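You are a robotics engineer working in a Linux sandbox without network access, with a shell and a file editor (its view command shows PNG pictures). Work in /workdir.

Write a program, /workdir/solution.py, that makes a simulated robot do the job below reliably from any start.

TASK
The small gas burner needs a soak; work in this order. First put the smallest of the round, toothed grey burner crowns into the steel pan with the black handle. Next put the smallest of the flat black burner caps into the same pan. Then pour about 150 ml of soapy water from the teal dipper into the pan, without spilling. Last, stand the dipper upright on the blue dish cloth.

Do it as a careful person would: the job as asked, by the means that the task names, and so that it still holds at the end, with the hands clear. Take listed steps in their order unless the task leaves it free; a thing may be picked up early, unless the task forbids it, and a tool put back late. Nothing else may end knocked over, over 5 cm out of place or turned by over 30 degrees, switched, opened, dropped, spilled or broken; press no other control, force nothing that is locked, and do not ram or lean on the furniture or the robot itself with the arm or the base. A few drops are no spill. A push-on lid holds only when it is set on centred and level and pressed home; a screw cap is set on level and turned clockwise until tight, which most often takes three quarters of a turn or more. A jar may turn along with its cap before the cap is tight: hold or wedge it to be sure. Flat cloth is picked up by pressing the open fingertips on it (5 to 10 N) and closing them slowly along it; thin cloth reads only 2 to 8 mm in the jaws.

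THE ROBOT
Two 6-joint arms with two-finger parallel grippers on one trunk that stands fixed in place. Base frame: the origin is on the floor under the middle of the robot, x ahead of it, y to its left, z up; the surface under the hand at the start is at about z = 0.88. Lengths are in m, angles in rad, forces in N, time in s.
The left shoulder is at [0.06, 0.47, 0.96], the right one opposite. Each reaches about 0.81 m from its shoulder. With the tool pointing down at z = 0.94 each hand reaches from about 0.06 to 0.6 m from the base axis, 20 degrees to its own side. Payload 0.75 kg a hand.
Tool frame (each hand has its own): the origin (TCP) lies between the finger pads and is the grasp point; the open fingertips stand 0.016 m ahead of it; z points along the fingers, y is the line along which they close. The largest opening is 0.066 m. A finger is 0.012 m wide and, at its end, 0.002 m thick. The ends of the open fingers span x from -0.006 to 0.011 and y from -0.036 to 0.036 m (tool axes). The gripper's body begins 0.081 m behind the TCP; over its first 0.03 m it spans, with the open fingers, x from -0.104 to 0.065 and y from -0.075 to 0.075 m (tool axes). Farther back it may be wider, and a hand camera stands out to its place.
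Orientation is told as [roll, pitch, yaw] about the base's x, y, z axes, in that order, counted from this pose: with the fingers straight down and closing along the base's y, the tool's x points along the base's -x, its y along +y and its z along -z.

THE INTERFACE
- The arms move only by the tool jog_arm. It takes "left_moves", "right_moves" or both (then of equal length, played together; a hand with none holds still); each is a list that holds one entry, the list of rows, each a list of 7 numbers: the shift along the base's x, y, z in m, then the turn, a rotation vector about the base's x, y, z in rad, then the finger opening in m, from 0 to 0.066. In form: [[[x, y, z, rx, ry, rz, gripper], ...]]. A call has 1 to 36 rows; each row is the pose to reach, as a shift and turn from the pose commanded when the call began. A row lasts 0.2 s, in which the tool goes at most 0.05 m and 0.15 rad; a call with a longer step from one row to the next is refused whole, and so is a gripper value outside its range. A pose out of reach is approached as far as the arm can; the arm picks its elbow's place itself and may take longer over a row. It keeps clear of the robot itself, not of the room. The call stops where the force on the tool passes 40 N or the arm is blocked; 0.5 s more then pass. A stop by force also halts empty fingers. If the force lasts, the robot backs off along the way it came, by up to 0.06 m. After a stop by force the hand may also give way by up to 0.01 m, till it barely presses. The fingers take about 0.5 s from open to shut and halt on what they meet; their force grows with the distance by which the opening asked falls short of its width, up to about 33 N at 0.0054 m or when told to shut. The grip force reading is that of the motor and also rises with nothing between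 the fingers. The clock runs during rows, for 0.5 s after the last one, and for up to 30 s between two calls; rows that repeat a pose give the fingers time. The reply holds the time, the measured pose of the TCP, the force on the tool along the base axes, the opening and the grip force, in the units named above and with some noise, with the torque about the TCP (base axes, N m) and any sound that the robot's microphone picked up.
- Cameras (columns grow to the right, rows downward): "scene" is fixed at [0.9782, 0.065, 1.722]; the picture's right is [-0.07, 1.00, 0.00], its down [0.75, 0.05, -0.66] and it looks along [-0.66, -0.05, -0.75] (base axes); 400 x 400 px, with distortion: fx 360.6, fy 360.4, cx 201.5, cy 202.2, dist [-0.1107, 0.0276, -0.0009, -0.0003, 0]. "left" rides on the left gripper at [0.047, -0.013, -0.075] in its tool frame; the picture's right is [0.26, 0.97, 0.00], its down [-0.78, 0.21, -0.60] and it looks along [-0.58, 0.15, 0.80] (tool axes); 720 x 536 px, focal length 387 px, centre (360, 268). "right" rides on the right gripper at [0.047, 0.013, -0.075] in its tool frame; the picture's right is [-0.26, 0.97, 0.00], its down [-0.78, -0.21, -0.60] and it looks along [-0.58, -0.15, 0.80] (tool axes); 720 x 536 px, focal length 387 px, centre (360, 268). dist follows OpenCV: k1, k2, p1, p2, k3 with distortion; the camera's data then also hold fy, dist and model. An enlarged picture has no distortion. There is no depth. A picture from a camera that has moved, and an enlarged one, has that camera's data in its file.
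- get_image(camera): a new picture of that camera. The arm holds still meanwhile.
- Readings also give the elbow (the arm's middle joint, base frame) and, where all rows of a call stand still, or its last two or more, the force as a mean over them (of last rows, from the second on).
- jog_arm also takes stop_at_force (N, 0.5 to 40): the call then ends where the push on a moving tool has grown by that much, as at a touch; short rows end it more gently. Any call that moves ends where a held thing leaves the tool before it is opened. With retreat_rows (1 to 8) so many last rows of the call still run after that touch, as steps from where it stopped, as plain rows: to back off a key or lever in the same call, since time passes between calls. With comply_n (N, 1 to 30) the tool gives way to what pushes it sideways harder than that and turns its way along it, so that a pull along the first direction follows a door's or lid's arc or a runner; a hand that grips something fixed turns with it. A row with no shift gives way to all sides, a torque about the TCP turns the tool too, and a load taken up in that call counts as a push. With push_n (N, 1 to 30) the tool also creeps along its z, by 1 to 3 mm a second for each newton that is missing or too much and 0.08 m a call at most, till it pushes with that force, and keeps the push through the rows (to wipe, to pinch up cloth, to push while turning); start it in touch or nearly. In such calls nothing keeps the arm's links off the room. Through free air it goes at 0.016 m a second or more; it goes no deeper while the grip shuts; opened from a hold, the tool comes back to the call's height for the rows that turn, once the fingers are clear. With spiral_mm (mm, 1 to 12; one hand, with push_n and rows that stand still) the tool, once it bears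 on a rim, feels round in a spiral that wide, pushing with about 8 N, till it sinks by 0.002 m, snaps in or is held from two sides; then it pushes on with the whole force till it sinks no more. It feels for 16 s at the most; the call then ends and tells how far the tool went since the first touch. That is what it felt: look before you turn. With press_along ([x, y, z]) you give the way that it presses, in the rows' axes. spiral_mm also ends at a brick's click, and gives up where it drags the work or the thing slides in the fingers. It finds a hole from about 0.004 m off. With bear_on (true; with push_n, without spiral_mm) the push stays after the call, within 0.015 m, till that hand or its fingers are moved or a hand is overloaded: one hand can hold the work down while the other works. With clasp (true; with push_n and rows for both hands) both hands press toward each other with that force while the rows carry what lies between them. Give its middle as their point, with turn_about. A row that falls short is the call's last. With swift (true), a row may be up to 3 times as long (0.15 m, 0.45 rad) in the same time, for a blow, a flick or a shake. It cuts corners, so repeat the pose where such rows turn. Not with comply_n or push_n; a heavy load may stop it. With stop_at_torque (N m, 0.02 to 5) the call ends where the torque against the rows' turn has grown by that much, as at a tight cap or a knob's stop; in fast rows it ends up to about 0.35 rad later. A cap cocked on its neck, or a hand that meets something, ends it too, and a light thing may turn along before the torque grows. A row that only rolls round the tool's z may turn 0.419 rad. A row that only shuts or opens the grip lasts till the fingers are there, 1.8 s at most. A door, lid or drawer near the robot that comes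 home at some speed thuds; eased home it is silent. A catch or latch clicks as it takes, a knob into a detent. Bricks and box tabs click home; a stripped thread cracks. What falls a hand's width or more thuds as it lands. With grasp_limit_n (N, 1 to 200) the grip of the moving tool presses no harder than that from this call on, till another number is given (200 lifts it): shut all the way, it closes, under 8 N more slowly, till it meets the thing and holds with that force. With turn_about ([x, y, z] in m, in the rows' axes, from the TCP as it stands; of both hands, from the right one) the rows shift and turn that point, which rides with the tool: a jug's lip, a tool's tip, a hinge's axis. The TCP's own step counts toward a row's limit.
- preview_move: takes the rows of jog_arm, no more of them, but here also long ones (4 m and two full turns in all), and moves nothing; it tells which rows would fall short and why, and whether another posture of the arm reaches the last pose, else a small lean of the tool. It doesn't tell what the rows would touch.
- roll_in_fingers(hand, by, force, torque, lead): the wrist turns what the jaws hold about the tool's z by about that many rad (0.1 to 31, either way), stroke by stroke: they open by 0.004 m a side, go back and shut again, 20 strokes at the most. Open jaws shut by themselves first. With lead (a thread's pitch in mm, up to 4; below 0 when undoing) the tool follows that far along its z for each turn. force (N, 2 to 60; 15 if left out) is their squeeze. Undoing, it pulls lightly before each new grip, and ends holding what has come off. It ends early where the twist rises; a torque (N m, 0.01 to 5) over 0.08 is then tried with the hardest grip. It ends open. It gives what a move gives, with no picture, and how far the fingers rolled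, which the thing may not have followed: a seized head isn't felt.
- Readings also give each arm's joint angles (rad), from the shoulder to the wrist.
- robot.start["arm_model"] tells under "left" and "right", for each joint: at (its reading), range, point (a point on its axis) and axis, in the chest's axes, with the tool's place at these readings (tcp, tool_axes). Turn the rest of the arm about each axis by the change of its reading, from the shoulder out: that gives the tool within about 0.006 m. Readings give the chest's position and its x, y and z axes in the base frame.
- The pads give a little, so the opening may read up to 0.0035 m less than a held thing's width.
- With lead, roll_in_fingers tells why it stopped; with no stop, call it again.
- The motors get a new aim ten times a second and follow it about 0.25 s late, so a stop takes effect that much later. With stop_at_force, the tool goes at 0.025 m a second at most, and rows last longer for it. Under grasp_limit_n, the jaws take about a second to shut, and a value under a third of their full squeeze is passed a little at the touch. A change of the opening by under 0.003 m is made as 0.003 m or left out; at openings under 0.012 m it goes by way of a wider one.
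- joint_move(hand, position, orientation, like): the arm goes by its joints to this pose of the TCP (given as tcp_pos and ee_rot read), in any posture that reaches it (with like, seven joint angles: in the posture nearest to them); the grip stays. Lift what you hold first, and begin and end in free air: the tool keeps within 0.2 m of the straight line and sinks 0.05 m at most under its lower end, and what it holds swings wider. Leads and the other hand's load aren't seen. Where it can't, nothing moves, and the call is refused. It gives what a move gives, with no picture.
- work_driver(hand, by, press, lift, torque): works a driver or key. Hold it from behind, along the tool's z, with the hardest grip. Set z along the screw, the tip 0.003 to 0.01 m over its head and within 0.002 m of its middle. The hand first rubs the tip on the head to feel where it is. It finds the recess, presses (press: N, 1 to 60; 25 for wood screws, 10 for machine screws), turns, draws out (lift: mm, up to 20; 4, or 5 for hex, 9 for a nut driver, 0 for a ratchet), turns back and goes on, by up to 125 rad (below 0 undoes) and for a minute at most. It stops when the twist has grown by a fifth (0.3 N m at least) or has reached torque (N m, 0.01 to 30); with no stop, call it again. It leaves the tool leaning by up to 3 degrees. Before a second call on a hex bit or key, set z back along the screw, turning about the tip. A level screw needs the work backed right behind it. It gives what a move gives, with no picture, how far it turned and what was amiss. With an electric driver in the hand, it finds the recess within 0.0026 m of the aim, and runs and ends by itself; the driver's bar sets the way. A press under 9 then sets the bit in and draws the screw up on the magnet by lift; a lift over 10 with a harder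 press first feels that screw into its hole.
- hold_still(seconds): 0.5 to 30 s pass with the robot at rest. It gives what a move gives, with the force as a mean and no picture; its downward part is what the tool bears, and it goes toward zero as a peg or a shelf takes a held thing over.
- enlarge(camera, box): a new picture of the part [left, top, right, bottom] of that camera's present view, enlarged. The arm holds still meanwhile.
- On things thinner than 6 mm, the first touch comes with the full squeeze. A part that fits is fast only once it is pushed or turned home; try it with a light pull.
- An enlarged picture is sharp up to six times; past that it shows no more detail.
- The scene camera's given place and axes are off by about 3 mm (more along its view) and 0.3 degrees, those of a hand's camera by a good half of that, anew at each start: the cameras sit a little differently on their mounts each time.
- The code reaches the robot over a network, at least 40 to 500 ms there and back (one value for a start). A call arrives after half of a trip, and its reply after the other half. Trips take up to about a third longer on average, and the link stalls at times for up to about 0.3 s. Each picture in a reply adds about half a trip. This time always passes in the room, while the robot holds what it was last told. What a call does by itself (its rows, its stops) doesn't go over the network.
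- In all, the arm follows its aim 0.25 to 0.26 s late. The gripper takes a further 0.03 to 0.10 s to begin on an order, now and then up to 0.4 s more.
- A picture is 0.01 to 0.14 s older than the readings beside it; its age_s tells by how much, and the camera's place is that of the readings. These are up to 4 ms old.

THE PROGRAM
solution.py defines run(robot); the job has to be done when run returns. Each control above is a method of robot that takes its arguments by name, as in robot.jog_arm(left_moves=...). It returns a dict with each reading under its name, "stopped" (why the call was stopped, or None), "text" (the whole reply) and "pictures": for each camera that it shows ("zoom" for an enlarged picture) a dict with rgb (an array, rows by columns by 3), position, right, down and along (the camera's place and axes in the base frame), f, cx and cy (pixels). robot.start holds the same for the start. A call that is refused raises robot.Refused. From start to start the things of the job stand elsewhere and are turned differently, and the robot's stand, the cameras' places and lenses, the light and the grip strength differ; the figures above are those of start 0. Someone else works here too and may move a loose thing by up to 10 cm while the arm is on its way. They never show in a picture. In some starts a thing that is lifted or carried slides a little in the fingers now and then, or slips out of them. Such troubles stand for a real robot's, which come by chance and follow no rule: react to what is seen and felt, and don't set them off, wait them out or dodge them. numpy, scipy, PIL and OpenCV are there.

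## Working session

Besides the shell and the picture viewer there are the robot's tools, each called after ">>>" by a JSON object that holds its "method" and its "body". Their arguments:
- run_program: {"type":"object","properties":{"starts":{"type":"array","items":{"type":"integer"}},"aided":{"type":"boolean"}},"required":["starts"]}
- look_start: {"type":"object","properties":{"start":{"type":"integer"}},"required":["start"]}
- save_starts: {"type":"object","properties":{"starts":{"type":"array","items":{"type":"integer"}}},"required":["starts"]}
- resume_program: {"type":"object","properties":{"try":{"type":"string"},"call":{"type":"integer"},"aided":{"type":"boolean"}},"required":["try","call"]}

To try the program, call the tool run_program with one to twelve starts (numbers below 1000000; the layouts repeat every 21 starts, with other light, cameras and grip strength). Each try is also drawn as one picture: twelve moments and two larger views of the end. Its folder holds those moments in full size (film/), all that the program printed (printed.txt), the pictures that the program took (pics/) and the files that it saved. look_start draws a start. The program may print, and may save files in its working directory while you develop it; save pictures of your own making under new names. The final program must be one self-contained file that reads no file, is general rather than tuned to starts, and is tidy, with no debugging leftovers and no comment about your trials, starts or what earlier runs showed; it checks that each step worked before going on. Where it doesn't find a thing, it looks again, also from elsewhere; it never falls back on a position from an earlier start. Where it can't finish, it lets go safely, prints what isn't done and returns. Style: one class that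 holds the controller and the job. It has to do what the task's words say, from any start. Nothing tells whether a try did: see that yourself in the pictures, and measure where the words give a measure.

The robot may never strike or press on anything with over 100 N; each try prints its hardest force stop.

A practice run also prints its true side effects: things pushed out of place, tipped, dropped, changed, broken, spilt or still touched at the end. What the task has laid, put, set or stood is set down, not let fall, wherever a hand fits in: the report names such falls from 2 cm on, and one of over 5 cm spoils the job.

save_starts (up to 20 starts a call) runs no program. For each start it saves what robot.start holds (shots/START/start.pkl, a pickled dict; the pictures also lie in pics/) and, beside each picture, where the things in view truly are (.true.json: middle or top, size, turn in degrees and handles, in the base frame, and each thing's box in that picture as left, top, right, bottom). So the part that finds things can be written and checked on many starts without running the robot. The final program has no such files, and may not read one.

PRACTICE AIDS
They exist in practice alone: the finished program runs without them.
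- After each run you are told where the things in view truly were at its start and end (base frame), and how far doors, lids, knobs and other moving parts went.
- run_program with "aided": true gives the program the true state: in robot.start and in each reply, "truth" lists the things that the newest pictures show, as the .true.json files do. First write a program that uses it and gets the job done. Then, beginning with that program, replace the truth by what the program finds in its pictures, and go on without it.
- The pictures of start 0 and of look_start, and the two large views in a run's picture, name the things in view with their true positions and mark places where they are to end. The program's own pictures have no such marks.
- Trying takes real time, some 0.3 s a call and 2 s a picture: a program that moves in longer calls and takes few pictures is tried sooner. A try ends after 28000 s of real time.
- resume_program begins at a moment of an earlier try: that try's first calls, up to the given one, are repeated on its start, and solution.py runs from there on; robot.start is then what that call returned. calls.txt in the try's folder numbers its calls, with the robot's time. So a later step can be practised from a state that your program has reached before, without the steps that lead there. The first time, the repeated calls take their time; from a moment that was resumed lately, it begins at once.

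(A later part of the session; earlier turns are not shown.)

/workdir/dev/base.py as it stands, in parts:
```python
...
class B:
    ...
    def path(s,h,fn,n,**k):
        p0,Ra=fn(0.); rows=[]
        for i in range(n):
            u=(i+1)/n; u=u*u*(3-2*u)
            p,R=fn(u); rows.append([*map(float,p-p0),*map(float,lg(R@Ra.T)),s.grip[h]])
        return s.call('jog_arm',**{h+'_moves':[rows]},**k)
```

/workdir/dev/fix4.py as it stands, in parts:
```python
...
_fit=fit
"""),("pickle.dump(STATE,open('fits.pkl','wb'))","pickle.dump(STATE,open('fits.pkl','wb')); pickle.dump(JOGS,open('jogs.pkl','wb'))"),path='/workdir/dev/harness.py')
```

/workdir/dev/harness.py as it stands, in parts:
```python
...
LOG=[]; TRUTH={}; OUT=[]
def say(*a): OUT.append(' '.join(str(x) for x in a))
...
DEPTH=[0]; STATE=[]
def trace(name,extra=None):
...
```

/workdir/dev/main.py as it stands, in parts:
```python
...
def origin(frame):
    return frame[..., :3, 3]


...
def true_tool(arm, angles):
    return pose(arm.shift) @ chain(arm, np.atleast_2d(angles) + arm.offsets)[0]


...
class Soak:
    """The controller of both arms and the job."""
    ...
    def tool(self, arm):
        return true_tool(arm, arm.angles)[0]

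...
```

```bash
cd /workdir; sed -n 820,1250p dev/main.py; cat dev/harness.py; cat dev/tr.sh
```

```text
    def plan_setting(self, kind):
        """The tool's frame for letting a part go in the pan: low, to one side and clear of what lies there.
        The hand leans, so that its fingers, which widen upward, pass the rim."""
        arm, pan = self.right, origin(self.places['pan']) * [1, 1, 0]
        outward = bearing(arm.points[1], pan)
        spins, leans, _ = block(outward + np.arange(-11, 12) * np.pi / 12, np.arange(1, 10) * 0.075, 0).T
        rotations = turn((spins[:, None] + np.pi) * UP) @ turn(leans[:, None] * [0, 1, 0]) @ TOOL_DOWN
        turned = pose(-rotations @ origin(self.hold) * [1, 1, 0], rotations)
        turned[:, 2, 3] = TABLE + PAN.floor - apply(turned, self.load())[..., 2].min(1)
        offsets, heights, _ = block(np.arange(3, 10) * 0.004, (0.004, 0.009, 0.014, 0.022), 0).T
        spots = offsets[:, None, None] * heading(spins) + heights[:, None, None] * UP
        frames = (pose(pan + spots) @ turned).reshape(-1, 4, 4)
        parts = frames @ self.hold
        stretch = norm(apply(frames @ inv(arm.tool), arm.points[4:5])[:, 0] - arm.points[1], axis=1)
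        score = 3 * np.minimum(self.room_for_load(frames), 0.002) - np.maximum(stretch - EASY_REACH, 0)
        score += 0.03 * parts[:, 2, 2] - parts[:, 2, 3]
        if kind is CROWN:
            score += np.minimum(np.abs((origin(parts) - pan) @ heading(outward + np.pi / 2)), 0.03)
        for batch in np.array_split(frames[np.argsort(-score)], 40):
            reach = np.minimum(margin(arm, solve(arm, batch)), margin(arm, solve(arm, self.over_pan(batch))))
            if reach.max() > 0.08:
                return batch[np.argmax(reach > 0.08)]
        raise RuntimeError('the hand cannot get into the pan')

    def over_pan(self, setting):
        return pose(UP * 0.1 + 0.03 * heading(bearing(origin(self.places['pan']), self.right.points[1]))) @ setting

    def set_in_pan(self, kind):
        """Carries the part up to the pan, over its rim and down into it, and lets it go there."""
        arm, setting = self.right, self.plan_setting(kind)
        to_middle = (origin(self.places['pan']) - origin(setting @ self.hold)) * [1, 1, 0]
        path, low = self.low_way(pose(0.7 * to_middle + UP * 0.03) @ setting)
        self.follow(arm, path[:max(low, 1)], 1.4)
        self.check_place(PAN, 0.006)
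        self.follow(arm, path[low:])
        self.move(arm, pose(UP * 0.02) @ setting, 0.5, 0.002)
        self.move(arm, setting, 0.3, 0.003)
        if self.tool(arm)[2, 3] - setting[2, 3] > 0.018:
            raise RuntimeError(f'the {kind.name} does not get down into the pan')
        self.places[kind.name] = standing(origin(self.tool(arm) @ self.hold), height=TABLE + PAN.floor)
        self.grip(arm, arm.gap + LETTING_GO)
        self.move(arm, self.over_pan(setting), 0.4)

    def put_back(self):
        """Sets the part in the right hand down where it was taken from."""
        arm, place = self.right, self.right.taken @ inv(self.hold)
        self.follow(arm, self.low_way(pose(UP * SKIM_HEIGHT) @ place)[0])
        self.move(arm, pose(UP * 0.002) @ place, 0.3)
        self.places[arm.holding.name] = arm.taken
        self.grip(arm, OPEN)

    def lies_in_pan(self, kind):
        """Looks into the pan for the part, from another side if need be."""
        arm, expected = self.right, self.places.pop(kind.name, None)
        self.grip(arm, OPEN)
        for twist in (0.0, 1.2, -1.2):
            if self.peer(arm, origin(self.places['pan']), 0.2, twist, 0.15):
                self.sight(arm, PAN)
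                spread = (0.01, 0.01, 0.008, 0.15, 0.15, 0.05)
                frame = self.spot(self.hand_view(arm), kind, origin(self.places['pan']), 0.045, spread, TABLE + PAN.floor)
                if frame is not None and self.in_pan(origin(frame), kind):
                    self.places[kind.name] = frame if expected is None or apart(expected, frame) > 0.025 else expected
                    return True
        return False

    def put_in_pan(self, kind):
        if self.right.holding is not kind:
            if kind.name not in self.places and self.lies_in_pan(kind):
                return
            self.pick(kind)
        self.set_in_pan(kind)
        if not self.lies_in_pan(kind):
            raise RuntimeError(f'the {kind.name} is not to be seen in the pan')

    # -------------------------------------------------------------- the dipper

    def take_dipper(self):
        """Takes the dipper by its handle and lifts it just off the table."""
        arm = self.left

        def aim(place, back):
            return self.before(arm, place @ HANDLE_GRIP, back)

        self.park(self.right)
        self.grip(arm, OPEN)
        self.find(PAN)
        self.find(DIPPER)
        if len(arm.sights) < 3:
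            self.learn_arm(arm, DIPPER, 0.17)
        self.close_in(arm, DIPPER, aim, (0.13, 0.085))
        place = self.places['dipper']
        for back in (0.045, 0.0):
            self.move(arm, aim(place, back), 0.4, 0.002)
            self.check_place(DIPPER, 0.012)
        self.grasp(arm, DIPPER, self.places['dipper'])
        self.watch_dipper()
        inward = heading(bearing(origin(self.tool(arm)), arm.points[1]))
        lifted = pose(UP * 0.028 + np.arange(4)[:, None] * 0.015 * inward) @ self.tool(arm)
        self.move(arm, lifted[np.argmax(np.minimum(margin(arm, solve(arm, lifted)), 0.08))], 0.15, 0.006)
        self.hold = self.hold @ pose(GRIPPED, turn([0, -0.06, 0])) @ pose(-GRIPPED)
        self.watch_dipper()

    def dipper(self):
        return self.tool(self.left) @ self.hold

    def watch_dipper(self):
        """Sees how the dipper hangs in the hand. Returns the picture, or None if it does not show that."""
        expected = self.dipper()
        view = self.zoom(apply(expected, np.array([[0.02, 0, 0.055]]))[0], 0.115)
        frame, share = fit(view, DIPPER, expected, (0.004, 0.004, 0.004, 0.06, 0.06, 0.04), 0.008, GRIPPED)
        if share < DIPPER.share:
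            return None
        self.hold = inv(self.tool(self.left)) @ frame
        return view

    def room_for(self, frames):
        """The left arm's joint angles with the dipper at the frames, and how far it then stays from the pan."""
        arm, shape = self.left, frames.shape[:-2]
        angles = solve(arm, frames @ inv(self.hold)).reshape(*shape, 6)
        body = apply(frames, np.vstack([DIPPER_BODY, apply(inv(self.hold), np.vstack([fingers(0.02), PALM])[::3])]))
        return angles, self.clearance(body, ignore=['crown', 'cap'])

    def bring(self, frames, speed):
        arm = self.left
        self.follow(arm, continuous(arm.angles[5], solve(arm, frames @ inv(self.hold))), speed)

    def steady(self, frame, within=0.003):
        """Brings the dipper itself to a frame near by, however it now hangs in the hand."""
        self.watch_dipper()
        self.move(self.left, frame @ inv(self.hold), 0.3, within)

    def carry(self, goal):
        """Takes the level dipper over the pan's height to the goal, by a way that the wrist can follow."""
        arm, now = self.left, self.dipper()
        start, share = np.r_[origin(now), yaw_of(now)], np.linspace(0, 1, 10)[1:, None]
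        ways, detours = [], []
        for laps in (0, -np.sign(wrap(yaw_of(goal) - start[3]))):
            end = np.r_[origin(goal), start[3] + wrap(yaw_of(goal) - start[3]) + 2 * np.pi * laps]
            above = np.r_[end[:2], max(end[2], CARRY_HEIGHT), end[3]]
            for x, y, part in block((-0.1, -0.05, 0), (-0.06, 0, 0.06), (0, 0.15, 0.3)):
                stops = [start, np.r_[start[:2] + (x, y), max(start[2], CARRY_HEIGHT), start[3] + part * (end[3] - start[3])],
                         above, end]
                ways.append(np.vstack([a + share * (b - a) for a, b in zip(stops, stops[1:])]))
                detours.append(2 * np.hypot(x, y) + (0.1 + part) * abs(end[3] - start[3]) / 4)
        ways = np.array(ways)
        frames = pose(ways[..., :3], turn(ways[..., 3].reshape(-1, 1) * UP).reshape(*ways.shape[:2], 3, 3))
        angles, room = self.room_for(frames)
        reach = margin(arm, continuous(arm.angles[5], angles))
        score = 10 * np.minimum(reach, 0.12) + 60 * np.minimum(room, 0.025) + np.minimum(np.nan_to_num(angles[..., 2]), 1)
        best = np.argmax(score.min(1) + score.mean(1) - detours)
        if reach[best].min() < -0.02 or room[best].min() < 0:
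            raise RuntimeError('there is no way to carry the dipper')
        self.bring(frames[best], 0.6)

    def pouring(self, azimuth, tilts):
        """The dipper's frames with its foot just over the pan, tilted to its spout."""
        tilts = np.atleast_1d(tilts)
        heights = np.interp(tilts, (0, DRY_TILT), (CARRY_HEIGHT, TABLE + PAN.top + 0.012))
        feet = origin(self.places['pan']) * [1, 1, 0] - FOOT_BEHIND * heading(azimuth) + heights[:, None] * UP
        return pose(feet, turn(UP * (azimuth + np.pi / 2)) @ turn(tilts[:, None] * [1, 0, 0])) @ pose(-DIPPER_FOOT)

    def plan_pour(self):
        """The direction to pour in: free of the pan's handle, easy on the arm and open to the scene camera."""
        azimuths = np.radians(np.arange(-40, 111, 10))
        angles, room = self.room_for(np.array([self.pouring(azimuth, np.arange(7) * 0.11) for azimuth in azimuths]))
        camera = bearing(origin(self.places['pan']), origin(self.scene.frame))
        score = 10 * np.minimum(margin(self.left, angles), 0.2) + 200 * np.minimum(room, 0.008)
        score = (score + 3 * np.minimum(np.nan_to_num(angles[..., 2]), 1.35)).min(1)
        score += 1.5 * np.minimum(np.abs(wrap(azimuths + np.pi / 2 - camera)), 1.0) - 0.1 * np.abs(azimuths - 0.4)
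        return azimuths[np.argmax(score)]

    def hover(self, azimuth):
        """Holds the dipper level over the pan, and sees that the pan is still there."""
        level = self.pouring(azimuth, 0)[0]
        if apart(self.dipper(), level) > 0.02:
            self.carry(level)
        self.steady(level)
        self.check_place(PAN, 0.006)

    def gauge(self):
        """Millilitres in the level dipper, read from the water's edge on its far wall."""
        for _ in range(3):
            self.wait(2.0)
            view = self.watch_dipper()
            if view is not None:
                line = water_line(view, self.dipper())
                if np.isfinite(line).sum() >= 12:
                    return water_below(0, UP * np.nanpercentile(line, 30))
        raise RuntimeError('the water in the dipper is not to be seen')

    def tilt_for(self, kept):
        """The tilt at which so many millilitres stay in the dipper."""
        tilts = np.linspace(1.3, 0.05, 126)
        return np.interp(kept - self.held_back, [water_below(tilt, DIPPER_LIP) for tilt in tilts], tilts)

    def tip(self, azimuth, dry, tilt):
        """Tips the dipper to the tilt, slowly from where it is still `dry`, lets it run off and rights it."""
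        self.bring(self.pouring(azimuth, np.linspace(0, dry, 8)), 0.5)
        self.steady(self.pouring(azimuth, dry)[0])
        self.check_place(PAN, 0.006)
        self.bring(self.pouring(azimuth, np.linspace(dry, tilt, 8)), 0.1)
        self.wait(6.0)
        self.watch_dipper()
        self.tipped = np.arcsin(self.dipper()[2, 1])
        self.bring(self.pouring(azimuth, np.linspace(tilt, dry, 8)), 0.5)
        self.wait(2.0)
        self.bring(self.pouring(azimuth, np.linspace(dry, 0, 8)), 0.5)

    def pour(self):
        """Pours a little less than is wanted, measures what has left the dipper and makes up the rest."""
        if not self.left.holding:
            self.take_dipper()
        else:
            self.find(PAN)
        azimuth = self.plan_pour()
        for _ in range(TRIES):
            self.hover(azimuth)
            water = self.gauge()
            self.full = self.full or water
            self.poured = self.full - water
            if self.poured > WANTED_ML - 14:
                return
            if self.tipped:
                self.held_back = np.clip(water - water_below(self.tipped, DIPPER_LIP), HELD_BACK - 50, HELD_BACK + 50)
            tilt = self.tilt_for(self.full - WANTED_ML + (0 if self.tipped else 2))
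            self.tip(azimuth, max(self.tilt_for(water) - 0.08, DRY_TILT), tilt)
        raise RuntimeError('the water does not run as it should')

    def plan_standing(self, place):
        """The dipper's frame at the place, turned so that the arm reaches it well and clear of the pan."""
        yaws = np.radians(np.arange(60, 241, 10))
        frames = pose(place, turn(yaws[:, None] * UP))[:, None] @ pose(np.array([0, 0.05, 0.12])[:, None] * UP)
        angles, room = self.room_for(frames)
        score = 2 * np.minimum(margin(self.left, angles), 0.6).min(1) + 60 * np.minimum(room, 0.03).min(1)
        return frames[np.argmax(score - 0.3 * np.abs(yaws - 2.6)), 0]

    def set_down(self, goal):
        """Lowers the dipper from just over the goal till it stands, and lets it go."""
        arm = self.left
        for height in (0.02, 0.006):
            self.steady(pose(UP * height) @ goal, 0.004)
        for _ in range(2):
            self.watch_dipper()
            with suppress(RuntimeError):
                self.move(arm, pose(-UP * 0.001) @ goal @ inv(self.hold), 0.12)
            self.watch_dipper()
            if self.dipper()[2, 3] < TABLE + 0.005:
                break
        self.places['dipper'] = standing(origin(self.dipper()), yaw_of(self.dipper()))
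        self.grip(arm, OPEN)
        self.withdraw(arm)

    def stand_dipper(self):
        if not self.left.holding:
            self.take_dipper()
        goal = self.plan_standing(self.find_cloth())
        self.carry(pose(UP * 0.05) @ goal)
        cloth = self.see_cloth()
        if cloth is None or norm(cloth - origin(goal)) > 0.025:
            raise RuntimeError('the cloth is not where it was')
        self.set_down(goal)
        self.park(self.left)
        self.find(DIPPER)
        if norm(self.find_cloth() - origin(self.places['dipper'])) > 0.04:
            raise RuntimeError('the dipper does not stand on the cloth')

    # -------------------------------------------------------------- the job

    def survey(self):
        """Finds the things of the job and learns how the right arm's readings err."""
        self.find(DIPPER)
        self.range_scene()
        for kind in (DIPPER, PAN, CAP, CROWN):
            self.find(kind)
        self.learn_arm(self.right, CAP, 0.15)
        if self.peer(self.right, origin(self.places['pan']), 0.2, 0.0, 0.15):
            self.sight(self.right, PAN)

    def draw_back(self):
        """Frees the right hand and takes both hands out of the way."""
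        if self.right.holding:
            self.put_back()
        for arm in (self.right, self.left):
            self.withdraw(arm)
            self.park(arm)

    def persist(self, step):
        """Does a step. Where it goes wrong, the hands draw back and it begins anew from what is then seen."""
        for tries_left in reversed(range(TRIES)):
            try:
                return step()
            except (RuntimeError, self.robot.Refused) as trouble:
                if not tries_left:
                    raise
                print(f'Trying again: {trouble}.')
            with suppress(RuntimeError, self.robot.Refused):
                self.draw_back()

    def let_go(self):
        """Puts what the hands hold back where it was taken from, and takes them clear."""
        if self.left.holding:
            self.carry(pose(UP * 0.04) @ self.left.taken)
            self.set_down(self.left.taken)
        self.draw_back()

    def run(self):
        steps = [('find the things', self.survey),
                 ('put the crown into the pan', lambda: self.put_in_pan(CROWN)),
                 ('put the cap into the pan', lambda: self.put_in_pan(CAP)),
                 ('pour the water', self.pour),
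                 ('stand the dipper on the cloth', self.stand_dipper)]
        try:
            while steps:
                self.persist(steps[0][1])
                del steps[0]
            print(f'Done; about {self.poured:.0f} ml were poured.')
        except (RuntimeError, self.robot.Refused) as trouble:
            with suppress(RuntimeError, self.robot.Refused):
                self.persist(self.let_go)
            print(f'Gave up, as {trouble}; {self.poured:.0f} ml were poured. Not done: {", ".join(name for name, _ in steps)}.')


def run(robot):
    Soak(robot).run()


# ======== debug harness (practice only) ========
import pickle, time, traceback, functools
np.set_printoptions(precision=4, suppress=True, linewidth=200)
LOG=[]; TRUTH={}; OUT=[]
def say(*a): OUT.append(' '.join(str(x) for x in a))
def true_place(name):
    key={'pan':'milk pan','dipper':'water dipper','cap':'small burner cap','crown':'small burner crown','cloth':'dish cloth'}[name]
    t=TRUTH.get(key)
    if t is None: return np.full(3,np.nan)
    if name in('pan','dipper'):
        p=np.array(t['handles'][0])-{'pan':.16,'dipper':.135}[name]*heading(np.radians(t['yaw'])); p[2]=t['foot_top_z'][0]; return p
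    return np.r_[t['centre'][:2],t.get('foot_top_z',[.88])[0]]
class Spy:
    def __init__(s,r):
        s.r=r; s.start=r.start; s.Refused=r.Refused; s.t=0; s.add('start',{},r.start)
    def add(s,n,k,o):
        for t in o.get('truth',[]): TRUTH[t['name']]=t
        s.t=o.get('time_s',s.t)
        o=dict(o); o['pictures']={c:{**p,'rgb':None,'jpg':cv2.imencode('.png' if c=='zoom' else '.jpg',p['rgb'],[cv2.IMWRITE_JPEG_QUALITY,95])[1]} for c,p in o.get('pictures',{}).items()}
        LOG.append((n,k,o))
        x=[l for l in o.get('text','').split('\n') if not l.startswith(('left_','right_','time','chest','taken')) and 'joints allow' not in l and 'times;' not in l and l]
        if n!='start' and (x or o.get('stopped')): say('   >>',len(LOG)-1,o.get('stopped'),x)
    def __getattr__(s,n):
        def f(**k):
            o=getattr(s.r,n)(**k); s.add(n,k,o); return o
        return f
def brief(x):
    if isinstance(x,Record): return getattr(x,'name','view')
    if isinstance(x,np.ndarray) and x.shape==(4,4): return f'<{origin(x)} y{np.degrees(yaw_of(x)):.0f} l{np.degrees(lean_of(x)):.1f}>'
    if isinstance(x,np.ndarray): return str(x) if x.size<8 else '[..]'
    if isinstance(x,float): return f'{x:.4g}'
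    if callable(x) or isinstance(x,list): return '.'
    return str(x)
DEPTH=[0]; STATE=[]
def trace(name,extra=None):
    if not hasattr(Soak,name): return
    f=getattr(Soak,name)
    @functools.wraps(f)
    def g(s,*a,**k):
        DEPTH[0]+=1; n0=len(LOG); c=time.process_time()
        try: r=f(s,*a,**k)
        except RuntimeError as e:
            say(' '*(DEPTH[0]-1)+f'[{n0}-{len(LOG)-1} t{s.robot.t:.0f}] {name}({", ".join(map(brief,a))}) !! {e}'); raise
        finally: DEPTH[0]-=1
        say(' '*DEPTH[0]+f'[{n0}-{len(LOG)-1} t{s.robot.t:.0f} c{time.process_time()-c:.1f}] {name}({", ".join(map(brief,a))}) -> {brief(r)}',extra(s,r,*a) if extra else '')
        return r
    setattr(Soak,name,g)
def err(s,kind):
    return f'err {((origin(s.places[kind.name])-true_place(kind.name))*1000).round(1)} yaw {np.degrees(yaw_of(s.places[kind.name])):.1f}' if kind.name in s.places else ''
def moved(s,r,arm,frame,*a):
    t=s.tool(arm); return f'miss {((origin(t)-origin(frame))*1000).round(1)} {np.degrees(turn_vector(t[:3,:3]@frame[:3,:3].T)).round(1)} F {LOG[-1][2].get(arm.name+"_force")} m {margin(arm,arm.angles):.2f}'
trace('move',moved); trace('travel',moved)
trace('grip',lambda s,r,arm,*a:f'gap {arm.gap} F {LOG[-1][2].get(arm.name+"_force")} z {s.tool(arm)[2,3]:.4f}')
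trace('look_for',lambda s,r,k,*a:err(s,k))
trace('sight',lambda s,r,arm,k,*a:err(s,k)+f' dq {np.degrees(arm.offsets).round(1)} T {(arm.shift*1000).round(1)} m {(arm.mount_shift*1000).round(1)}')
trace('lies_in_pan',lambda s,r,k:err(s,k)+f' true rel {((true_place(k.name)-true_place("pan"))*1000).round(1)} tilt {TRUTH.get("small burner "+k.name,{}).get("tilt")} pan {true_place("pan")}')
def held(s,*a):
    t=TRUTH.get('water dipper',{}); d=s.dipper(); H=apply(d,np.array([[.135,0,.082]]))[0]
    if 'handles' not in t: return f'D {brief(d)} gap {s.left.gap}'
    return f"D {brief(d)} tiltxy {np.degrees(np.arcsin(d[2,:2])).round(1)} true tilt {t.get('tilt')} yaw {t.get('yaw')} foot {t.get('foot_top_z')} low {apply(d,DIPPER_BODY)[:,2].min():.4f} dH {((H-t['handles'][0])*1000).round(1)} gap {s.left.gap}"
for n in ['watch_dipper','carry','bring']: trace(n,held)
for n in ['plan_pinch','plan_setting','pick','set_in_pan','take_dipper','pour','stand_dipper','set_down','plan_pour','plan_standing','find','survey','put_in_pan','hover']: trace(n)
trace('see_cloth',lambda s,r:f'true {true_place("cloth")}')
trace('tip',lambda s,*a:f'tipped {np.degrees(s.tipped):.2f}')
trace('gauge',lambda s,r:f'poured {(s.full or r)-r:.0f} held_back {r-water_below(s.tipped,DIPPER_LIP):.0f}')
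trace('range_scene',lambda s,r:f'{s.scene_shift}')
JOGS=[]
_jog=Soak.jog
def jog(s,arm,path):
    b=(arm.angles.copy(),arm.asked.copy(),arm.slack.copy()); r=_jog(s,arm,path)
    JOGS.append((len(LOG)-1,arm.name,getattr(arm.holding,'name',None),*b,np.array(path),arm.angles.copy(),arm.asked.copy(),arm.slack.copy())); return r
Soak.jog=jog
_fit=fit
def fit(view,kind,frame,*a):
    r=_fit(view,kind,frame,*a)
    say(' '*DEPTH[0]+f' . fit {kind.name} pic {len(LOG)-1} {brief(r[0])} share {r[1]:.2f}')
    STATE.append((len(LOG)-1,kind.name,view.frame.copy(),frame,r[0],r[1]))
    return r
def run(robot):
    spy=Spy(robot); s=None
    try:
        s=Soak(spy); (experiment if 'experiment' in globals() else Soak.run)(s)
    except Exception: say(traceback.format_exc()); print(traceback.format_exc()[-300:])
    finally:
        if s is not None and 'pan' in s.places and 'experiment' not in globals(): s.zoom(origin(s.places['pan'])+UP*.03,.09); STATE.append((len(LOG)-1,'end',s.scene_shift,s.places))
        open('trace.txt','w').write('\n'.join(OUT)+'\n')
        pickle.dump(LOG,open('log.pkl','wb')); pickle.dump(STATE,open('fits.pkl','wb')); pickle.dump(JOGS,open('jogs.pkl','wb'))
#!/bin/bash
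# tr.sh run-dir [pattern]
grep -v -e ' fit ' -e 'stops so far: [0-9]*, the hardest at [0-9]* N.\]$' $1/trace.txt | sed 's/  */ /g' | grep -E "${2:-.}" | cut -c1-${3:-200}
```

```bash
cd /workdir; cat >> dev/harness.py <<'EOF'
trace('check_place'); trace('put_back'); trace('draw_back')
trace('low_way',lambda s,r,*a:f'low {r[1]} of {len(r[0])}')
def followed(s,r,arm,path,*a):
    t=s.tool(arm); e=true_tool(arm,path[-1])[0]
    return f'at {origin(t)} miss {((origin(t)-origin(e))*1000).round(1)} q3 {arm.angles[2]:.2f} gap {arm.gap}'
EOF
python3 - <<'EOF'
import re
p='/workdir/dev/harness.py'
s=open(p).read()
s=s.replace("    if callable(x) or isinstance(x,list): return '.'","    if callable(x) or isinstance(x,(list,tuple)): return '.'")
s+='''
_follow=Soak.follow
def follow(s,arm,path,*a):
    n0=len(LOG); r=_follow(s,arm,path,*a)
    if arm is s.right and arm.holding: say(' '*DEPTH[0]+f'[{n0}-{len(LOG)-1} t{s.robot.t:.0f}] follow',followed(s,r,arm,path))
    return r
Soak.follow=follow
'''
open(p,'w').write(s)
EOF
cat dev/main.py dev/harness.py > solution.py; python3 -c "import solution"
```

```text
(no output)
```

>>> {"method": "run_program", "body": {"starts": [51,55,52,40,48,57], "aided": true}}

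```text
start 51: the program ran to its end; ended at 327 s after 166 calls; force stops 0; side effects: none; picture: runs/022_start51/film.png
truly, at the start (base frame, m): small burner crown middle [0.306, -0.136, 0.89], turned 51.0 degrees; milk pan middle [0.515, -0.064, 0.929], turned 0.0 degrees; small burner cap middle [0.442, -0.204, 0.882], turned 135.0 degrees; water dipper middle [0.352, 0.172, 0.925], turned 173.0 degrees; dish cloth middle [0.628, 0.113, 0.881], its own corners [[0.521, 0.209, 0.881], [0.529, 0.013, 0.881], [0.728, 0.02, 0.881], [0.72, 0.217, 0.881]], 100% lying open; washing up bowl middle [0.685, 0.505, 0.955], turned 0.0 degrees; top drawer middle [0.467, 0.375, 0.756], slid to 0.0 (shut 0.0, open 0.475)
truly, at the end (base frame, m): small burner crown middle [0.423, -0.033, 0.895], turned -158.0 degrees; milk pan middle [0.515, -0.064, 0.929], turned 0.0 degrees; water dipper middle [0.584, 0.146, 0.926], turned 149.0 degrees; dish cloth middle [0.632, 0.11, 0.881], its own corners [[0.525, 0.205, 0.881], [0.536, 0.008, 0.881], [0.734, 0.019, 0.881], [0.722, 0.216, 0.881]], 100% lying open
truly, parts that move: top drawer slides from 0 (shut) to 475 (open) mm: 0 at the start, 0 to 0 on the way, 0 at the end; cleaning cupboard door turns from 0 (shut) to 108 (open) degrees: 0 at the start, 0 to 0 on the way, 0 at the end; second drawer slides from 0 (shut) to 475 (open) mm: 0 at the start, 0 to 0 on the way, 0 at the end
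Done; about 141 ml were poured.

start 55: the program ran to its end; ended at 405 s after 189 calls; force stops 0; side effects: spilled 16 ml or g; cap small was dropped, not set down; something was spilt; small burner cap was let fall 8 cm into its place; picture: runs/022_start55/film.png
truly, at the start (base frame, m): small burner crown middle [0.356, -0.269, 0.89], turned -80.0 degrees; milk pan middle [0.515, -0.063, 0.929], turned 0.0 degrees; small burner cap middle [0.464, -0.287, 0.882], turned -53.0 degrees; water dipper middle [0.351, 0.2, 0.925], turned 22.0 degrees; dish cloth middle [0.628, 0.113, 0.881], its own corners [[0.521, 0.21, 0.881], [0.529, 0.013, 0.881], [0.728, 0.02, 0.881], [0.72, 0.217, 0.881]], 100% lying open; washing up bowl middle [0.685, 0.505, 0.955], turned 0.0 degrees
truly, at the end (base frame, m): small burner crown middle [0.427, -0.036, 0.895], turned -152.0 degrees; milk pan middle [0.515, -0.063, 0.929], turned 0.0 degrees; water dipper middle [0.576, 0.154, 0.926], turned 151.0 degrees; dish cloth middle [0.628, 0.113, 0.881], its own corners [[0.521, 0.209, 0.881], [0.529, 0.013, 0.881], [0.728, 0.02, 0.881], [0.72, 0.217, 0.881]], 100% lying open; wok burner ring middle [0.615, -0.528, 0.883], turned -90.0 degrees
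truly, parts that move: top drawer slides from 0 (shut) to 475 (open) mm: 0 at the start, 0 to 0 on the way, 0 at the end
Trying again: the cap slipped out of the hand.
Trying again: the cap slipped out of the hand.
Done; about 152 ml were poured.

start 52: the program ran to its end; ended at 524 s after 234 calls; force stops 0; side effects: spilled 14 ml or g; something was spilt; picture: runs/022_start52/film.png
truly, at the start (base frame, m): small burner crown middle [0.321, -0.123, 0.89], turned -122.0 degrees; milk pan middle [0.515, -0.064, 0.929], turned 0.0 degrees; small burner cap middle [0.334, -0.273, 0.882], turned -5.0 degrees; water dipper middle [0.333, 0.126, 0.925], turned 180.0 degrees; dish cloth middle [0.628, 0.113, 0.881], its own corners [[0.521, 0.209, 0.881], [0.529, 0.013, 0.881], [0.728, 0.02, 0.881], [0.72, 0.217, 0.881]], 100% lying open
truly, at the end (base frame, m): small burner crown middle [0.43, -0.024, 0.895], turned 1.0 degrees; milk pan middle [0.515, -0.063, 0.929], turned 0.0 degrees; water dipper middle [0.568, 0.143, 0.926], turned 161.0 degrees; dish cloth middle [0.628, 0.117, 0.881], its own corners [[0.509, 0.197, 0.881], [0.544, 0.004, 0.881], [0.74, 0.039, 0.881], [0.704, 0.233, 0.881]], 100% lying open; wok burner ring middle [0.615, -0.528, 0.883], turned -90.0 degrees
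truly, parts that move: top drawer slides from 0 (shut) to 475 (open) mm: 0 at the start, 0 to 0 on the way, 0 at the end
Trying again: the crown slipped out of the hand.
Trying again: the crown slipped out of the hand.
Done; about 140 ml were poured.

start 40: the program ran to its end; ended at 455 s after 212 calls; force stops 0; side effects: none; picture: runs/022_start40/film.png
truly, at the start (base frame, m): small burner crown middle [0.375, -0.166, 0.89], turned -5.0 degrees; milk pan middle [0.515, -0.014, 0.929], turned 0.0 degrees; small burner cap middle [0.491, -0.159, 0.882], turned 55.0 degrees; water dipper middle [0.341, 0.243, 0.925], turned -105.0 degrees; dish cloth middle [0.628, 0.163, 0.881], its own corners [[0.521, 0.259, 0.881], [0.529, 0.063, 0.881], [0.728, 0.07, 0.881], [0.72, 0.267, 0.881]], 100% lying open
truly, at the end (base frame, m): small burner crown middle [0.429, 0.02, 0.895], turned -44.0 degrees; milk pan middle [0.519, -0.015, 0.929], turned 0.0 degrees; water dipper middle [0.577, 0.202, 0.926], turned 150.0 degrees; dish cloth middle [0.628, 0.163, 0.881], its own corners [[0.522, 0.26, 0.881], [0.529, 0.063, 0.881], [0.728, 0.07, 0.881], [0.72, 0.267, 0.881]], 100% lying open; wok burner ring middle [0.615, -0.478, 0.883], turned -90.0 degrees
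truly, parts that move: top drawer slides from 0 (shut) to 475 (open) mm: 0 at the start, 0 to 0 on the way, 0 at the end
Trying again: the cap slipped out of the hand.
Done; about 149 ml were poured.

start 48: the program ran to its end; ended at 391 s after 179 calls; force stops 0; side effects: none; picture: runs/022_start48/film.png
truly, at the start (base frame, m): small burner crown middle [0.343, -0.082, 0.89], turned -143.0 degrees; milk pan middle [0.515, 0.036, 0.929], turned 0.0 degrees; small burner cap middle [0.479, -0.231, 0.882], turned 126.0 degrees; water dipper middle [0.348, 0.298, 0.925], turned -11.0 degrees; dish cloth middle [0.628, 0.213, 0.881], its own corners [[0.521, 0.309, 0.881], [0.529, 0.113, 0.881], [0.728, 0.12, 0.881], [0.72, 0.317, 0.881]], 100% lying open
truly, at the end (base frame, m): small burner crown middle [0.444, 0.063, 0.897], turned -51.0 degrees; milk pan middle [0.516, 0.037, 0.929], turned 1.0 degrees; small burner cap middle [0.429, 0.032, 0.896], turned -102.0 degrees; water dipper middle [0.577, 0.252, 0.926], turned 149.0 degrees; dish cloth middle [0.628, 0.213, 0.881], its own corners [[0.522, 0.31, 0.881], [0.529, 0.113, 0.881], [0.727, 0.119, 0.881], [0.72, 0.316, 0.881]], 100% lying open; wok burner ring middle [0.615, -0.428, 0.883], turned -90.0 degrees
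truly, parts that move: top drawer slides from 0 (shut) to 475 (open) mm: 0 at the start, 0 to 0 on the way, 0 at the end; cleaning cupboard door turns from 0 (shut) to 108 (open) degrees: 0 at the start, 0 to 0 on the way, 0 at the end
Trying again: the cap slipped out of the hand.
Trying again: the cap slipped out of the hand.
Done; about 140 ml were poured.

start 57: the program ran to its end; ended at 546 s after 242 calls; force stops 2, the hardest at 40 N; side effects: none; picture: runs/022_start57/film.png
truly, at the start (base frame, m): small burner crown middle [0.31, -0.102, 0.89], turned -139.0 degrees; milk pan middle [0.515, 0.037, 0.929], turned 0.0 degrees; small burner cap middle [0.396, -0.192, 0.882], turned 18.0 degrees; water dipper middle [0.361, 0.264, 0.925], turned 174.0 degrees; dish cloth middle [0.628, 0.213, 0.881], its own corners [[0.521, 0.31, 0.881], [0.529, 0.113, 0.881], [0.728, 0.12, 0.881], [0.72, 0.317, 0.881]], 100% lying open; wok burner ring middle [0.615, -0.428, 0.883], turned -90.0 degrees
truly, at the end (base frame, m): milk pan middle [0.509, 0.036, 0.929], turned -1.0 degrees; water dipper middle [0.575, 0.249, 0.926], turned 152.0 degrees; dish cloth middle [0.628, 0.212, 0.881], its own corners [[0.522, 0.308, 0.881], [0.531, 0.111, 0.881], [0.729, 0.119, 0.881], [0.719, 0.317, 0.881]], 100% lying open; wok burner ring middle [0.615, -0.428, 0.883], turned -90.0 degrees
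truly, parts that move: top drawer slides from 0 (shut) to 475 (open) mm: 0 at the start, 0 to 0 on the way, 0 at the end
Trying again: the crown slipped out of the hand.
Trying again: the crown slipped out of the hand.
Done; about 149 ml were poured.
```

```bash
cd /workdir; dev/tr.sh runs/022_start55 'grip|follow|low_way|set_in|pick|!!|>>|lies_in|put_back|draw_back|check_place|tip|gauge|hover|plan_' 210
```

```text
 [23-23 t42 c0.0] grip(right, 0.066) -> None gap 0.066 F [-4.7, -5.8, -1.3] z 1.0660
 [26-25 t42 c0.0] plan_pinch(crown) -> <[0.0039 0.001 0.0206] y-165 l21.5> 
 [38-38 t66 c0.0] grip(right, 0) -> None gap 0.0462 F [-13.1, -7.2, -0.6] z 0.8993
 [39-39 t68] follow at [ 0.3551 -0.262 0.9215] miss [-0.2 -0. -2.8] q3 1.59 gap 0.0465
 [23-39 t68 c1.1] pick(crown) -> None 
 [40-39 t68 c0.7] plan_setting(crown) -> <[ 0.4204 -0.0309 0.9073] y123 l21.5> 
 [40-39 t68 c0.1] low_way(<[ 0.4326 -0.0497 0.9373] y123 l21.5>) -> . low 32 of 51
 [40-40 t74] follow at [ 0.3834 -0.2051 0.9304] miss [-2.1 2.9 1.6] q3 1.38 gap 0.0465
 [41-41 t74 c0.3] check_place(pan, 0.006) -> None 
 [42-42 t79] follow at [ 0.4341 -0.0544 0.9407] miss [ 1.5 -4.7 3.3] q3 0.82 gap 0.0465
 [43-43 t81] follow at [ 0.4187 -0.0306 0.9145] miss [ -1.8 0.3 -12.9] q3 0.81 gap 0.0465
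 [44-44 t82] follow at [ 0.421 -0.0297 0.9286] miss [0.5 1.2 1.2] q3 0.76 gap 0.0465
 [45-45 t84] follow at [ 0.4197 -0.0327 0.9087] miss [-0.8 -1.8 1.4] q3 0.85 gap 0.0465
 [46-46 t86 c0.0] grip(right, 0.0525) -> None gap 0.0525 F [23.3, 21.2, -0.1] z 0.9093
 [40-47 t91 c1.2] set_in_pan(crown) -> None 
 [48-48 t93 c0.0] grip(right, 0.066) -> None gap 0.066 F [-2.6, -0.8, -7.6] z 1.0119
 [48-52 t102 c0.6] lies_in_pan(crown) -> True err [-9.5 6.5 -1. ] yaw 0.0 true rel [-13. 24. 5.] tilt 0 pan [ 0.44 -0.06 0.88]
 [53-53 t105 c0.0] grip(right, 0.066) -> None gap 0.066 F [12.1, 11.7, 4.2] z 1.0723
 [56-55 t105 c0.1] plan_pinch(cap) -> <[0.0017 0.001 0.013 ] y-150 l0.0> 
 [65-65 t123 c0.0] grip(right, 0) -> None gap 0.0525 F [0.6, -0.7, 9.1] z 0.8956
 [66-66 t125] follow at [ 0.4615 -0.2785 0.9149] miss [-2.2 2.5 -5.7] q3 1.51 gap 0.0525
 [53-66 t125 c0.8] pick(cap) -> None 
 [67-66 t125 c0.6] plan_setting(cap) -> <[ 0.4497 -0.0635 0.9091] y-42 l17.2> 
 [67-66 t125 c0.1] low_way(<[ 0.4373 -0.0523 0.9391] y-42 l17.2>) -> . low 35 of 46
 >> 67 stopped in row 12 (right hand): the held thing left the tool; the commanded pose is now the measured one ['stopped in row 12 (right hand): the held thing left the tool; the commanded pose is now the meas
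 [67-67 t129] set_in_pan(cap) !! the cap slipped out of the hand
[53-67 t129] put_in_pan(cap) !! the cap slipped out of the hand
[68-69 t140 c0.0] draw_back() -> None 
 [70-70 t142 c0.0] grip(right, 0.066) -> None gap 0.066 F [9.6, -0.5, 7.0] z 1.1361
 [70-80 t167 c1.8] lies_in_pan(cap) -> False true rel [ 25. -227. 0.] tilt 0 pan [ 0.44 -0.06 0.88]
 [81-81 t170 c0.0] grip(right, 0.066) -> None gap 0.066 F [-7.3, -10.4, -5.1] z 1.0755
 [86-85 t177 c0.1] plan_pinch(cap) -> <[0.0017 0.001 0.013 ] y-150 l0.0> 
 [97-97 t199 c0.0] grip(right, 0) -> None gap 0.0525 F [-0.6, -1.7, 7.4] z 0.8948
 [98-98 t201] follow at [ 0.4649 -0.2799 0.9168] miss [ 1.2 1.6 -3.1] q3 1.49 gap 0.0525
 [81-98 t201 c1.0] pick(cap) -> None 
 [99-98 t201 c0.6] plan_setting(cap) -> <[ 0.4512 -0.0644 0.9086] y-42 l17.2> 
 [99-98 t201 c0.1] low_way(<[ 0.4388 -0.0531 0.9386] y-42 l17.2>) -> . low 35 of 46
 [99-99 t208] follow at [ 0.4811 -0.1932 0.9238] miss [-0. -0.4 2.1] q3 1.15 gap 0.0525
 [100-100 t208 c0.3] check_place(pan, 0.006) -> None 
 >> 101 stopped in row 11 (right hand): the held thing left the tool; the commanded pose is now the measured one ['stopped in row 11 (right hand): the held thing left the tool; the commanded pose is now the mea
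 [99-101 t212] set_in_pan(cap) !! the cap slipped out of the hand
[70-101 t212] put_in_pan(cap) !! the cap slipped out of the hand
 [102-101 t212] move(right, <[ 0.4318 -0.0487 1.0463] y-43 l15.9>, 0.5) !! the right arm does not reach there
[102-101 t212] draw_back() !! the right arm does not reach there
 [102-102 t214 c0.0] grip(right, 0.066) -> None gap 0.0658 F [0.3, 1.0, -0.3] z 0.9507
 [102-105 t220 c0.7] lies_in_pan(cap) -> True err [-4.5 7.9 -0.8] yaw 0.0 true rel [ 20. -14. 5.] tilt 180 pan [ 0.44 -0.06 0.88]
 [107-107 t230 c0.0] grip(left, 0.066) -> None gap 0.066 F [0.0, 0.1, 0.4] z 1.1305
 [124-124 t265 c0.1] check_place(dipper, 0.012) -> None 
 [126-126 t268 c0.1] check_place(dipper, 0.012) -> None 
 [127-127 t271 c0.0] grip(left, 0) -> None gap 0.0185 F [11.7, -6.2, -1.0] z 0.9369
 [132-131 t277 c0.0] plan_pour() -> 0.5236 
 [138-138 t296 c0.3] check_place(pan, 0.006) -> None 
 [132-138 t296 c0.6] hover(0.5236) -> None 
 [139-140 t299 c0.1] gauge() -> 560.3 poured 0 held_back -291
 [144-144 t305 c0.3] check_place(pan, 0.006) -> None 
 [141-151 t332 c0.9] tip(0.5236, 0.3126, 0.5299) -> None tipped 29.56
 [155-155 t336 c0.3] check_place(pan, 0.006) -> None 
 [152-155 t336 c0.3] hover(0.5236) -> None 
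 [156-157 t339 c0.1] gauge() -> 441.6 poured 119 held_back 115
 [161-161 t346 c0.3] check_place(pan, 0.006) -> None 
 [158-167 t368 c0.6] tip(0.5236, 0.436, 0.5446) -> None tipped 31.25
 [170-170 t371 c0.2] check_place(pan, 0.006) -> None 
 [168-170 t371 c0.3] hover(0.5236) -> None 
 [171-172 t374 c0.1] gauge() -> 408 poured 152 held_back 114
 [174-173 t374 c0.0] plan_standing([0.626 0.12 0.88 ]) -> <[0.626 0.12 0.88 ] y150 l0.0> 
 [184-184 t394 c0.0] grip(left, 0.066) -> None gap 0.0655 F [-2.3, 2.9, 1.7] z 0.9484
```

```bash
cd /workdir; dev/tr.sh runs/022_start52 'grip|follow|low_way|set_in|pick|!!|>>|lies_in|put_back|draw_back|check_place|tip|gauge|hover|plan_' 210
```

```text
 [24-24 t44 c0.0] grip(right, 0.066) -> None gap 0.0661 F [-7.0, -6.7, -3.0] z 1.0634
 [27-26 t44 c0.0] plan_pinch(crown) -> <[-0.004 0. 0.0206] y0 l21.5> 
 [39-39 t72 c0.0] grip(right, 0) -> None gap 0.0464 F [-2.8, -7.8, 1.4] z 0.9021
 >> 40 stopped in row 6 (right hand): the held thing left the tool; the commanded pose is now the measured one ['stopped in row 6 (right hand): the held thing left the tool; the commanded pose is now the measur
 [40-40 t74] move(right, <[ 0.313 -0.1286 0.9271] y1 l21.4>, 0.6) !! the crown slipped out of the hand
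 [24-40 t74] pick(crown) !! the crown slipped out of the hand
[24-40 t74] put_in_pan(crown) !! the crown slipped out of the hand
[41-43 t92 c0.0] draw_back() -> None 
 [44-44 t94 c0.0] grip(right, 0.066) -> None gap 0.0658 F [7.9, -0.4, 4.9] z 1.1314
 [44-54 t117 c1.4] lies_in_pan(crown) -> False true rel [-119. -63. 0.] tilt 0 pan [ 0.44 -0.06 0.88]
 [55-55 t120 c0.0] grip(right, 0.066) -> None gap 0.0658 F [-6.4, -10.0, -5.4] z 1.0738
 [61-60 t127 c0.0] plan_pinch(crown) -> <[-0.004 0. 0.0206] y0 l21.5> 
 [74-74 t159 c0.0] grip(right, 0) -> None gap 0.0461 F [-0.2, 2.6, 7.5] z 0.8998
 >> 75 stopped in row 6 (right hand): the held thing left the tool; the commanded pose is now the measured one ['stopped in row 6 (right hand): the held thing left the tool; the commanded pose is now the measur
 [75-75 t162] move(right, <[ 0.3165 -0.1309 0.9248] y0 l21.7>, 0.6) !! the crown slipped out of the hand
 [55-75 t162] pick(crown) !! the crown slipped out of the hand
[44-75 t162] put_in_pan(crown) !! the crown slipped out of the hand
[76-78 t179 c0.0] draw_back() -> None 
 [79-79 t181 c0.0] grip(right, 0.066) -> None gap 0.0655 F [5.8, -0.4, 1.0] z 1.1311
 [79-89 t205 c1.4] lies_in_pan(crown) -> False true rel [-120. -61. 0.] tilt 0 pan [ 0.44 -0.06 0.88]
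 [90-90 t207 c0.0] grip(right, 0.066) -> None gap 0.0655 F [-3.6, -6.6, -2.8] z 1.0739
 [96-95 t214 c0.0] plan_pinch(crown) -> <[-0.004 0. 0.0206] y0 l21.5> 
 [108-108 t245 c0.0] grip(right, 0) -> None gap 0.0461 F [2.3, 4.7, 8.8] z 0.9008
 [109-109 t247] follow at [ 0.3144 -0.127 0.9255] miss [-0.3 0.3 -0.3] q3 1.79 gap 0.0461
 [90-109 t247 c1.7] pick(crown) -> None 
 [110-109 t247 c0.7] plan_setting(crown) -> <[ 0.4243 -0.0397 0.9089] y122 l21.5> 
 [110-109 t247 c0.1] low_way(<[ 0.4361 -0.0587 0.9389] y122 l21.5>) -> . low 26 of 51
 [110-111 t259] follow at [ 0.3131 -0.1278 0.9205] miss [-1.3 -0.9 -8.6] q3 1.79 gap 0.0461
 [112-112 t259 c0.3] check_place(pan, 0.006) -> None 
 [113-113 t265] follow at [ 0.4389 -0.0588 0.9307] miss [ 2.7 -0.1 -8.2] q3 0.85 gap 0.0461
 [114-114 t267] follow at [ 0.424 -0.0408 0.9296] miss [-0.3 -1.1 0.7] q3 0.85 gap 0.0461
 [115-115 t269] follow at [ 0.4244 -0.0402 0.9087] miss [ 0.1 -0.6 -0.2] q3 0.92 gap 0.0461
 [116-116 t270 c0.0] grip(right, 0.0521) -> None gap 0.0522 F [6.1, 4.6, 3.7] z 0.9073
 [110-117 t275 c1.1] set_in_pan(crown) -> None 
 [118-118 t277 c0.0] grip(right, 0.066) -> None gap 0.0661 F [2.5, 2.9, -5.4] z 1.0175
 [118-122 t286 c0.6] lies_in_pan(crown) -> True err [ 0.7 -8.9 -1. ] yaw 0.0 true rel [-18. 31. 5.] tilt 0 pan [ 0.44 -0.06 0.88]
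 [123-123 t289 c0.0] grip(right, 0.066) -> None gap 0.0661 F [9.9, 10.3, 1.9] z 1.0702
 [126-125 t289 c0.0] plan_pinch(cap) -> <[0.0014 0.0014 0.013 ] y-135 l0.0> 
 [135-135 t306 c0.0] grip(right, 0) -> None gap 0.0528 F [-2.2, -0.3, 9.3] z 0.8951
 [136-136 t308] follow at [ 0.3364 -0.2772 0.9164] miss [ 0.1 0.5 -3.7] q3 2.00 gap 0.0528
 [123-136 t308 c0.9] pick(cap) -> None 
 [137-136 t308 c0.6] plan_setting(cap) -> <[ 0.4605 -0.0693 0.9087] y-13 l17.2> 
 [137-136 t308 c0.1] low_way(<[ 0.4414 -0.0648 0.9387] y-13 l17.2>) -> . low 33 of 51
 [137-137 t315] follow at [ 0.3852 -0.2175 0.9259] miss [ 0.7 -0.6 -0.6] q3 1.74 gap 0.0528
 [138-138 t315 c0.3] check_place(pan, 0.006) -> None 
 [139-139 t319] follow at [ 0.4416 -0.0646 0.9309] miss [ 0.2 0.3 -7.8] q3 0.97 gap 0.0528
 [140-140 t321] follow at [ 0.4611 -0.0685 0.9274] miss [ 0.6 0.7 -1.3] q3 0.91 gap 0.0528
 [141-141 t323] follow at [ 0.46 -0.0708 0.9052] miss [-0.6 -1.6 -3.5] q3 0.99 gap 0.0528
 [142-142 t325] follow at [ 0.4606 -0.0702 0.9083] miss [ 0.1 -0.9 -0.5] q3 0.98 gap 0.0528
 [143-143 t327 c0.0] grip(right, 0.0588) -> None gap 0.0586 F [-1.5, -1.0, 1.3] z 0.9083
 [137-144 t331 c1.1] set_in_pan(cap) -> None 
 [145-145 t333 c0.0] grip(right, 0.066) -> None gap 0.0658 F [3.6, 3.3, -5.4] z 1.0174
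 [145-149 t343 c0.5] lies_in_pan(cap) -> True err [-2. -5.3 -1. ] yaw 0.0 true rel [29. -6. 5.] tilt 0 pan [ 0.44 -0.06 0.88]
 [151-151 t351 c0.0] grip(left, 0.066) -> None gap 0.0661 F [-0.1, 0.2, 0.4] z 1.1367
 [168-168 t390 c0.3] check_place(dipper, 0.012) -> None 
 [170-170 t393 c0.2] check_place(dipper, 0.012) -> None 
 [171-171 t395 c0.0] grip(left, 0) -> None gap 0.0183 F [-2.8, 2.6, 4.9] z 0.9358
 [176-175 t401 c0.0] plan_pour() -> 0.5236 
 [182-182 t417 c0.3] check_place(pan, 0.006) -> None 
 [176-182 t417 c0.6] hover(0.5236) -> None 
 [183-184 t420 c0.1] gauge() -> 568.2 poured 0 held_back -283
 [188-188 t426 c0.3] check_place(pan, 0.006) -> None 
 [185-195 t452 c0.7] tip(0.5236, 0.3052, 0.5227) -> None tipped 28.94
 [198-198 t454 c0.3] check_place(pan, 0.006) -> None 
 [196-198 t454 c0.3] hover(0.5236) -> None 
 [199-200 t457 c0.1] gauge() -> 453.1 poured 115 held_back 115
 [205-205 t465 c0.2] check_place(pan, 0.006) -> None 
 [201-211 t487 c0.7] tip(0.5236, 0.4251, 0.537) -> None tipped 30.37
 [215-215 t490 c0.3] check_place(pan, 0.006) -> None 
 [212-215 t490 c0.3] hover(0.5236) -> None 
 [216-217 t494 c0.1] gauge() -> 427.8 poured 140 held_back 117
 [219-218 t494 c0.0] plan_standing([0.628 0.11 0.88 ]) -> <[0.628 0.11 0.88 ] y150 l0.0> 
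 [229-229 t513 c0.0] grip(left, 0.066) -> None gap 0.0658 F [6.8, -4.3, 4.3] z 0.9416
```

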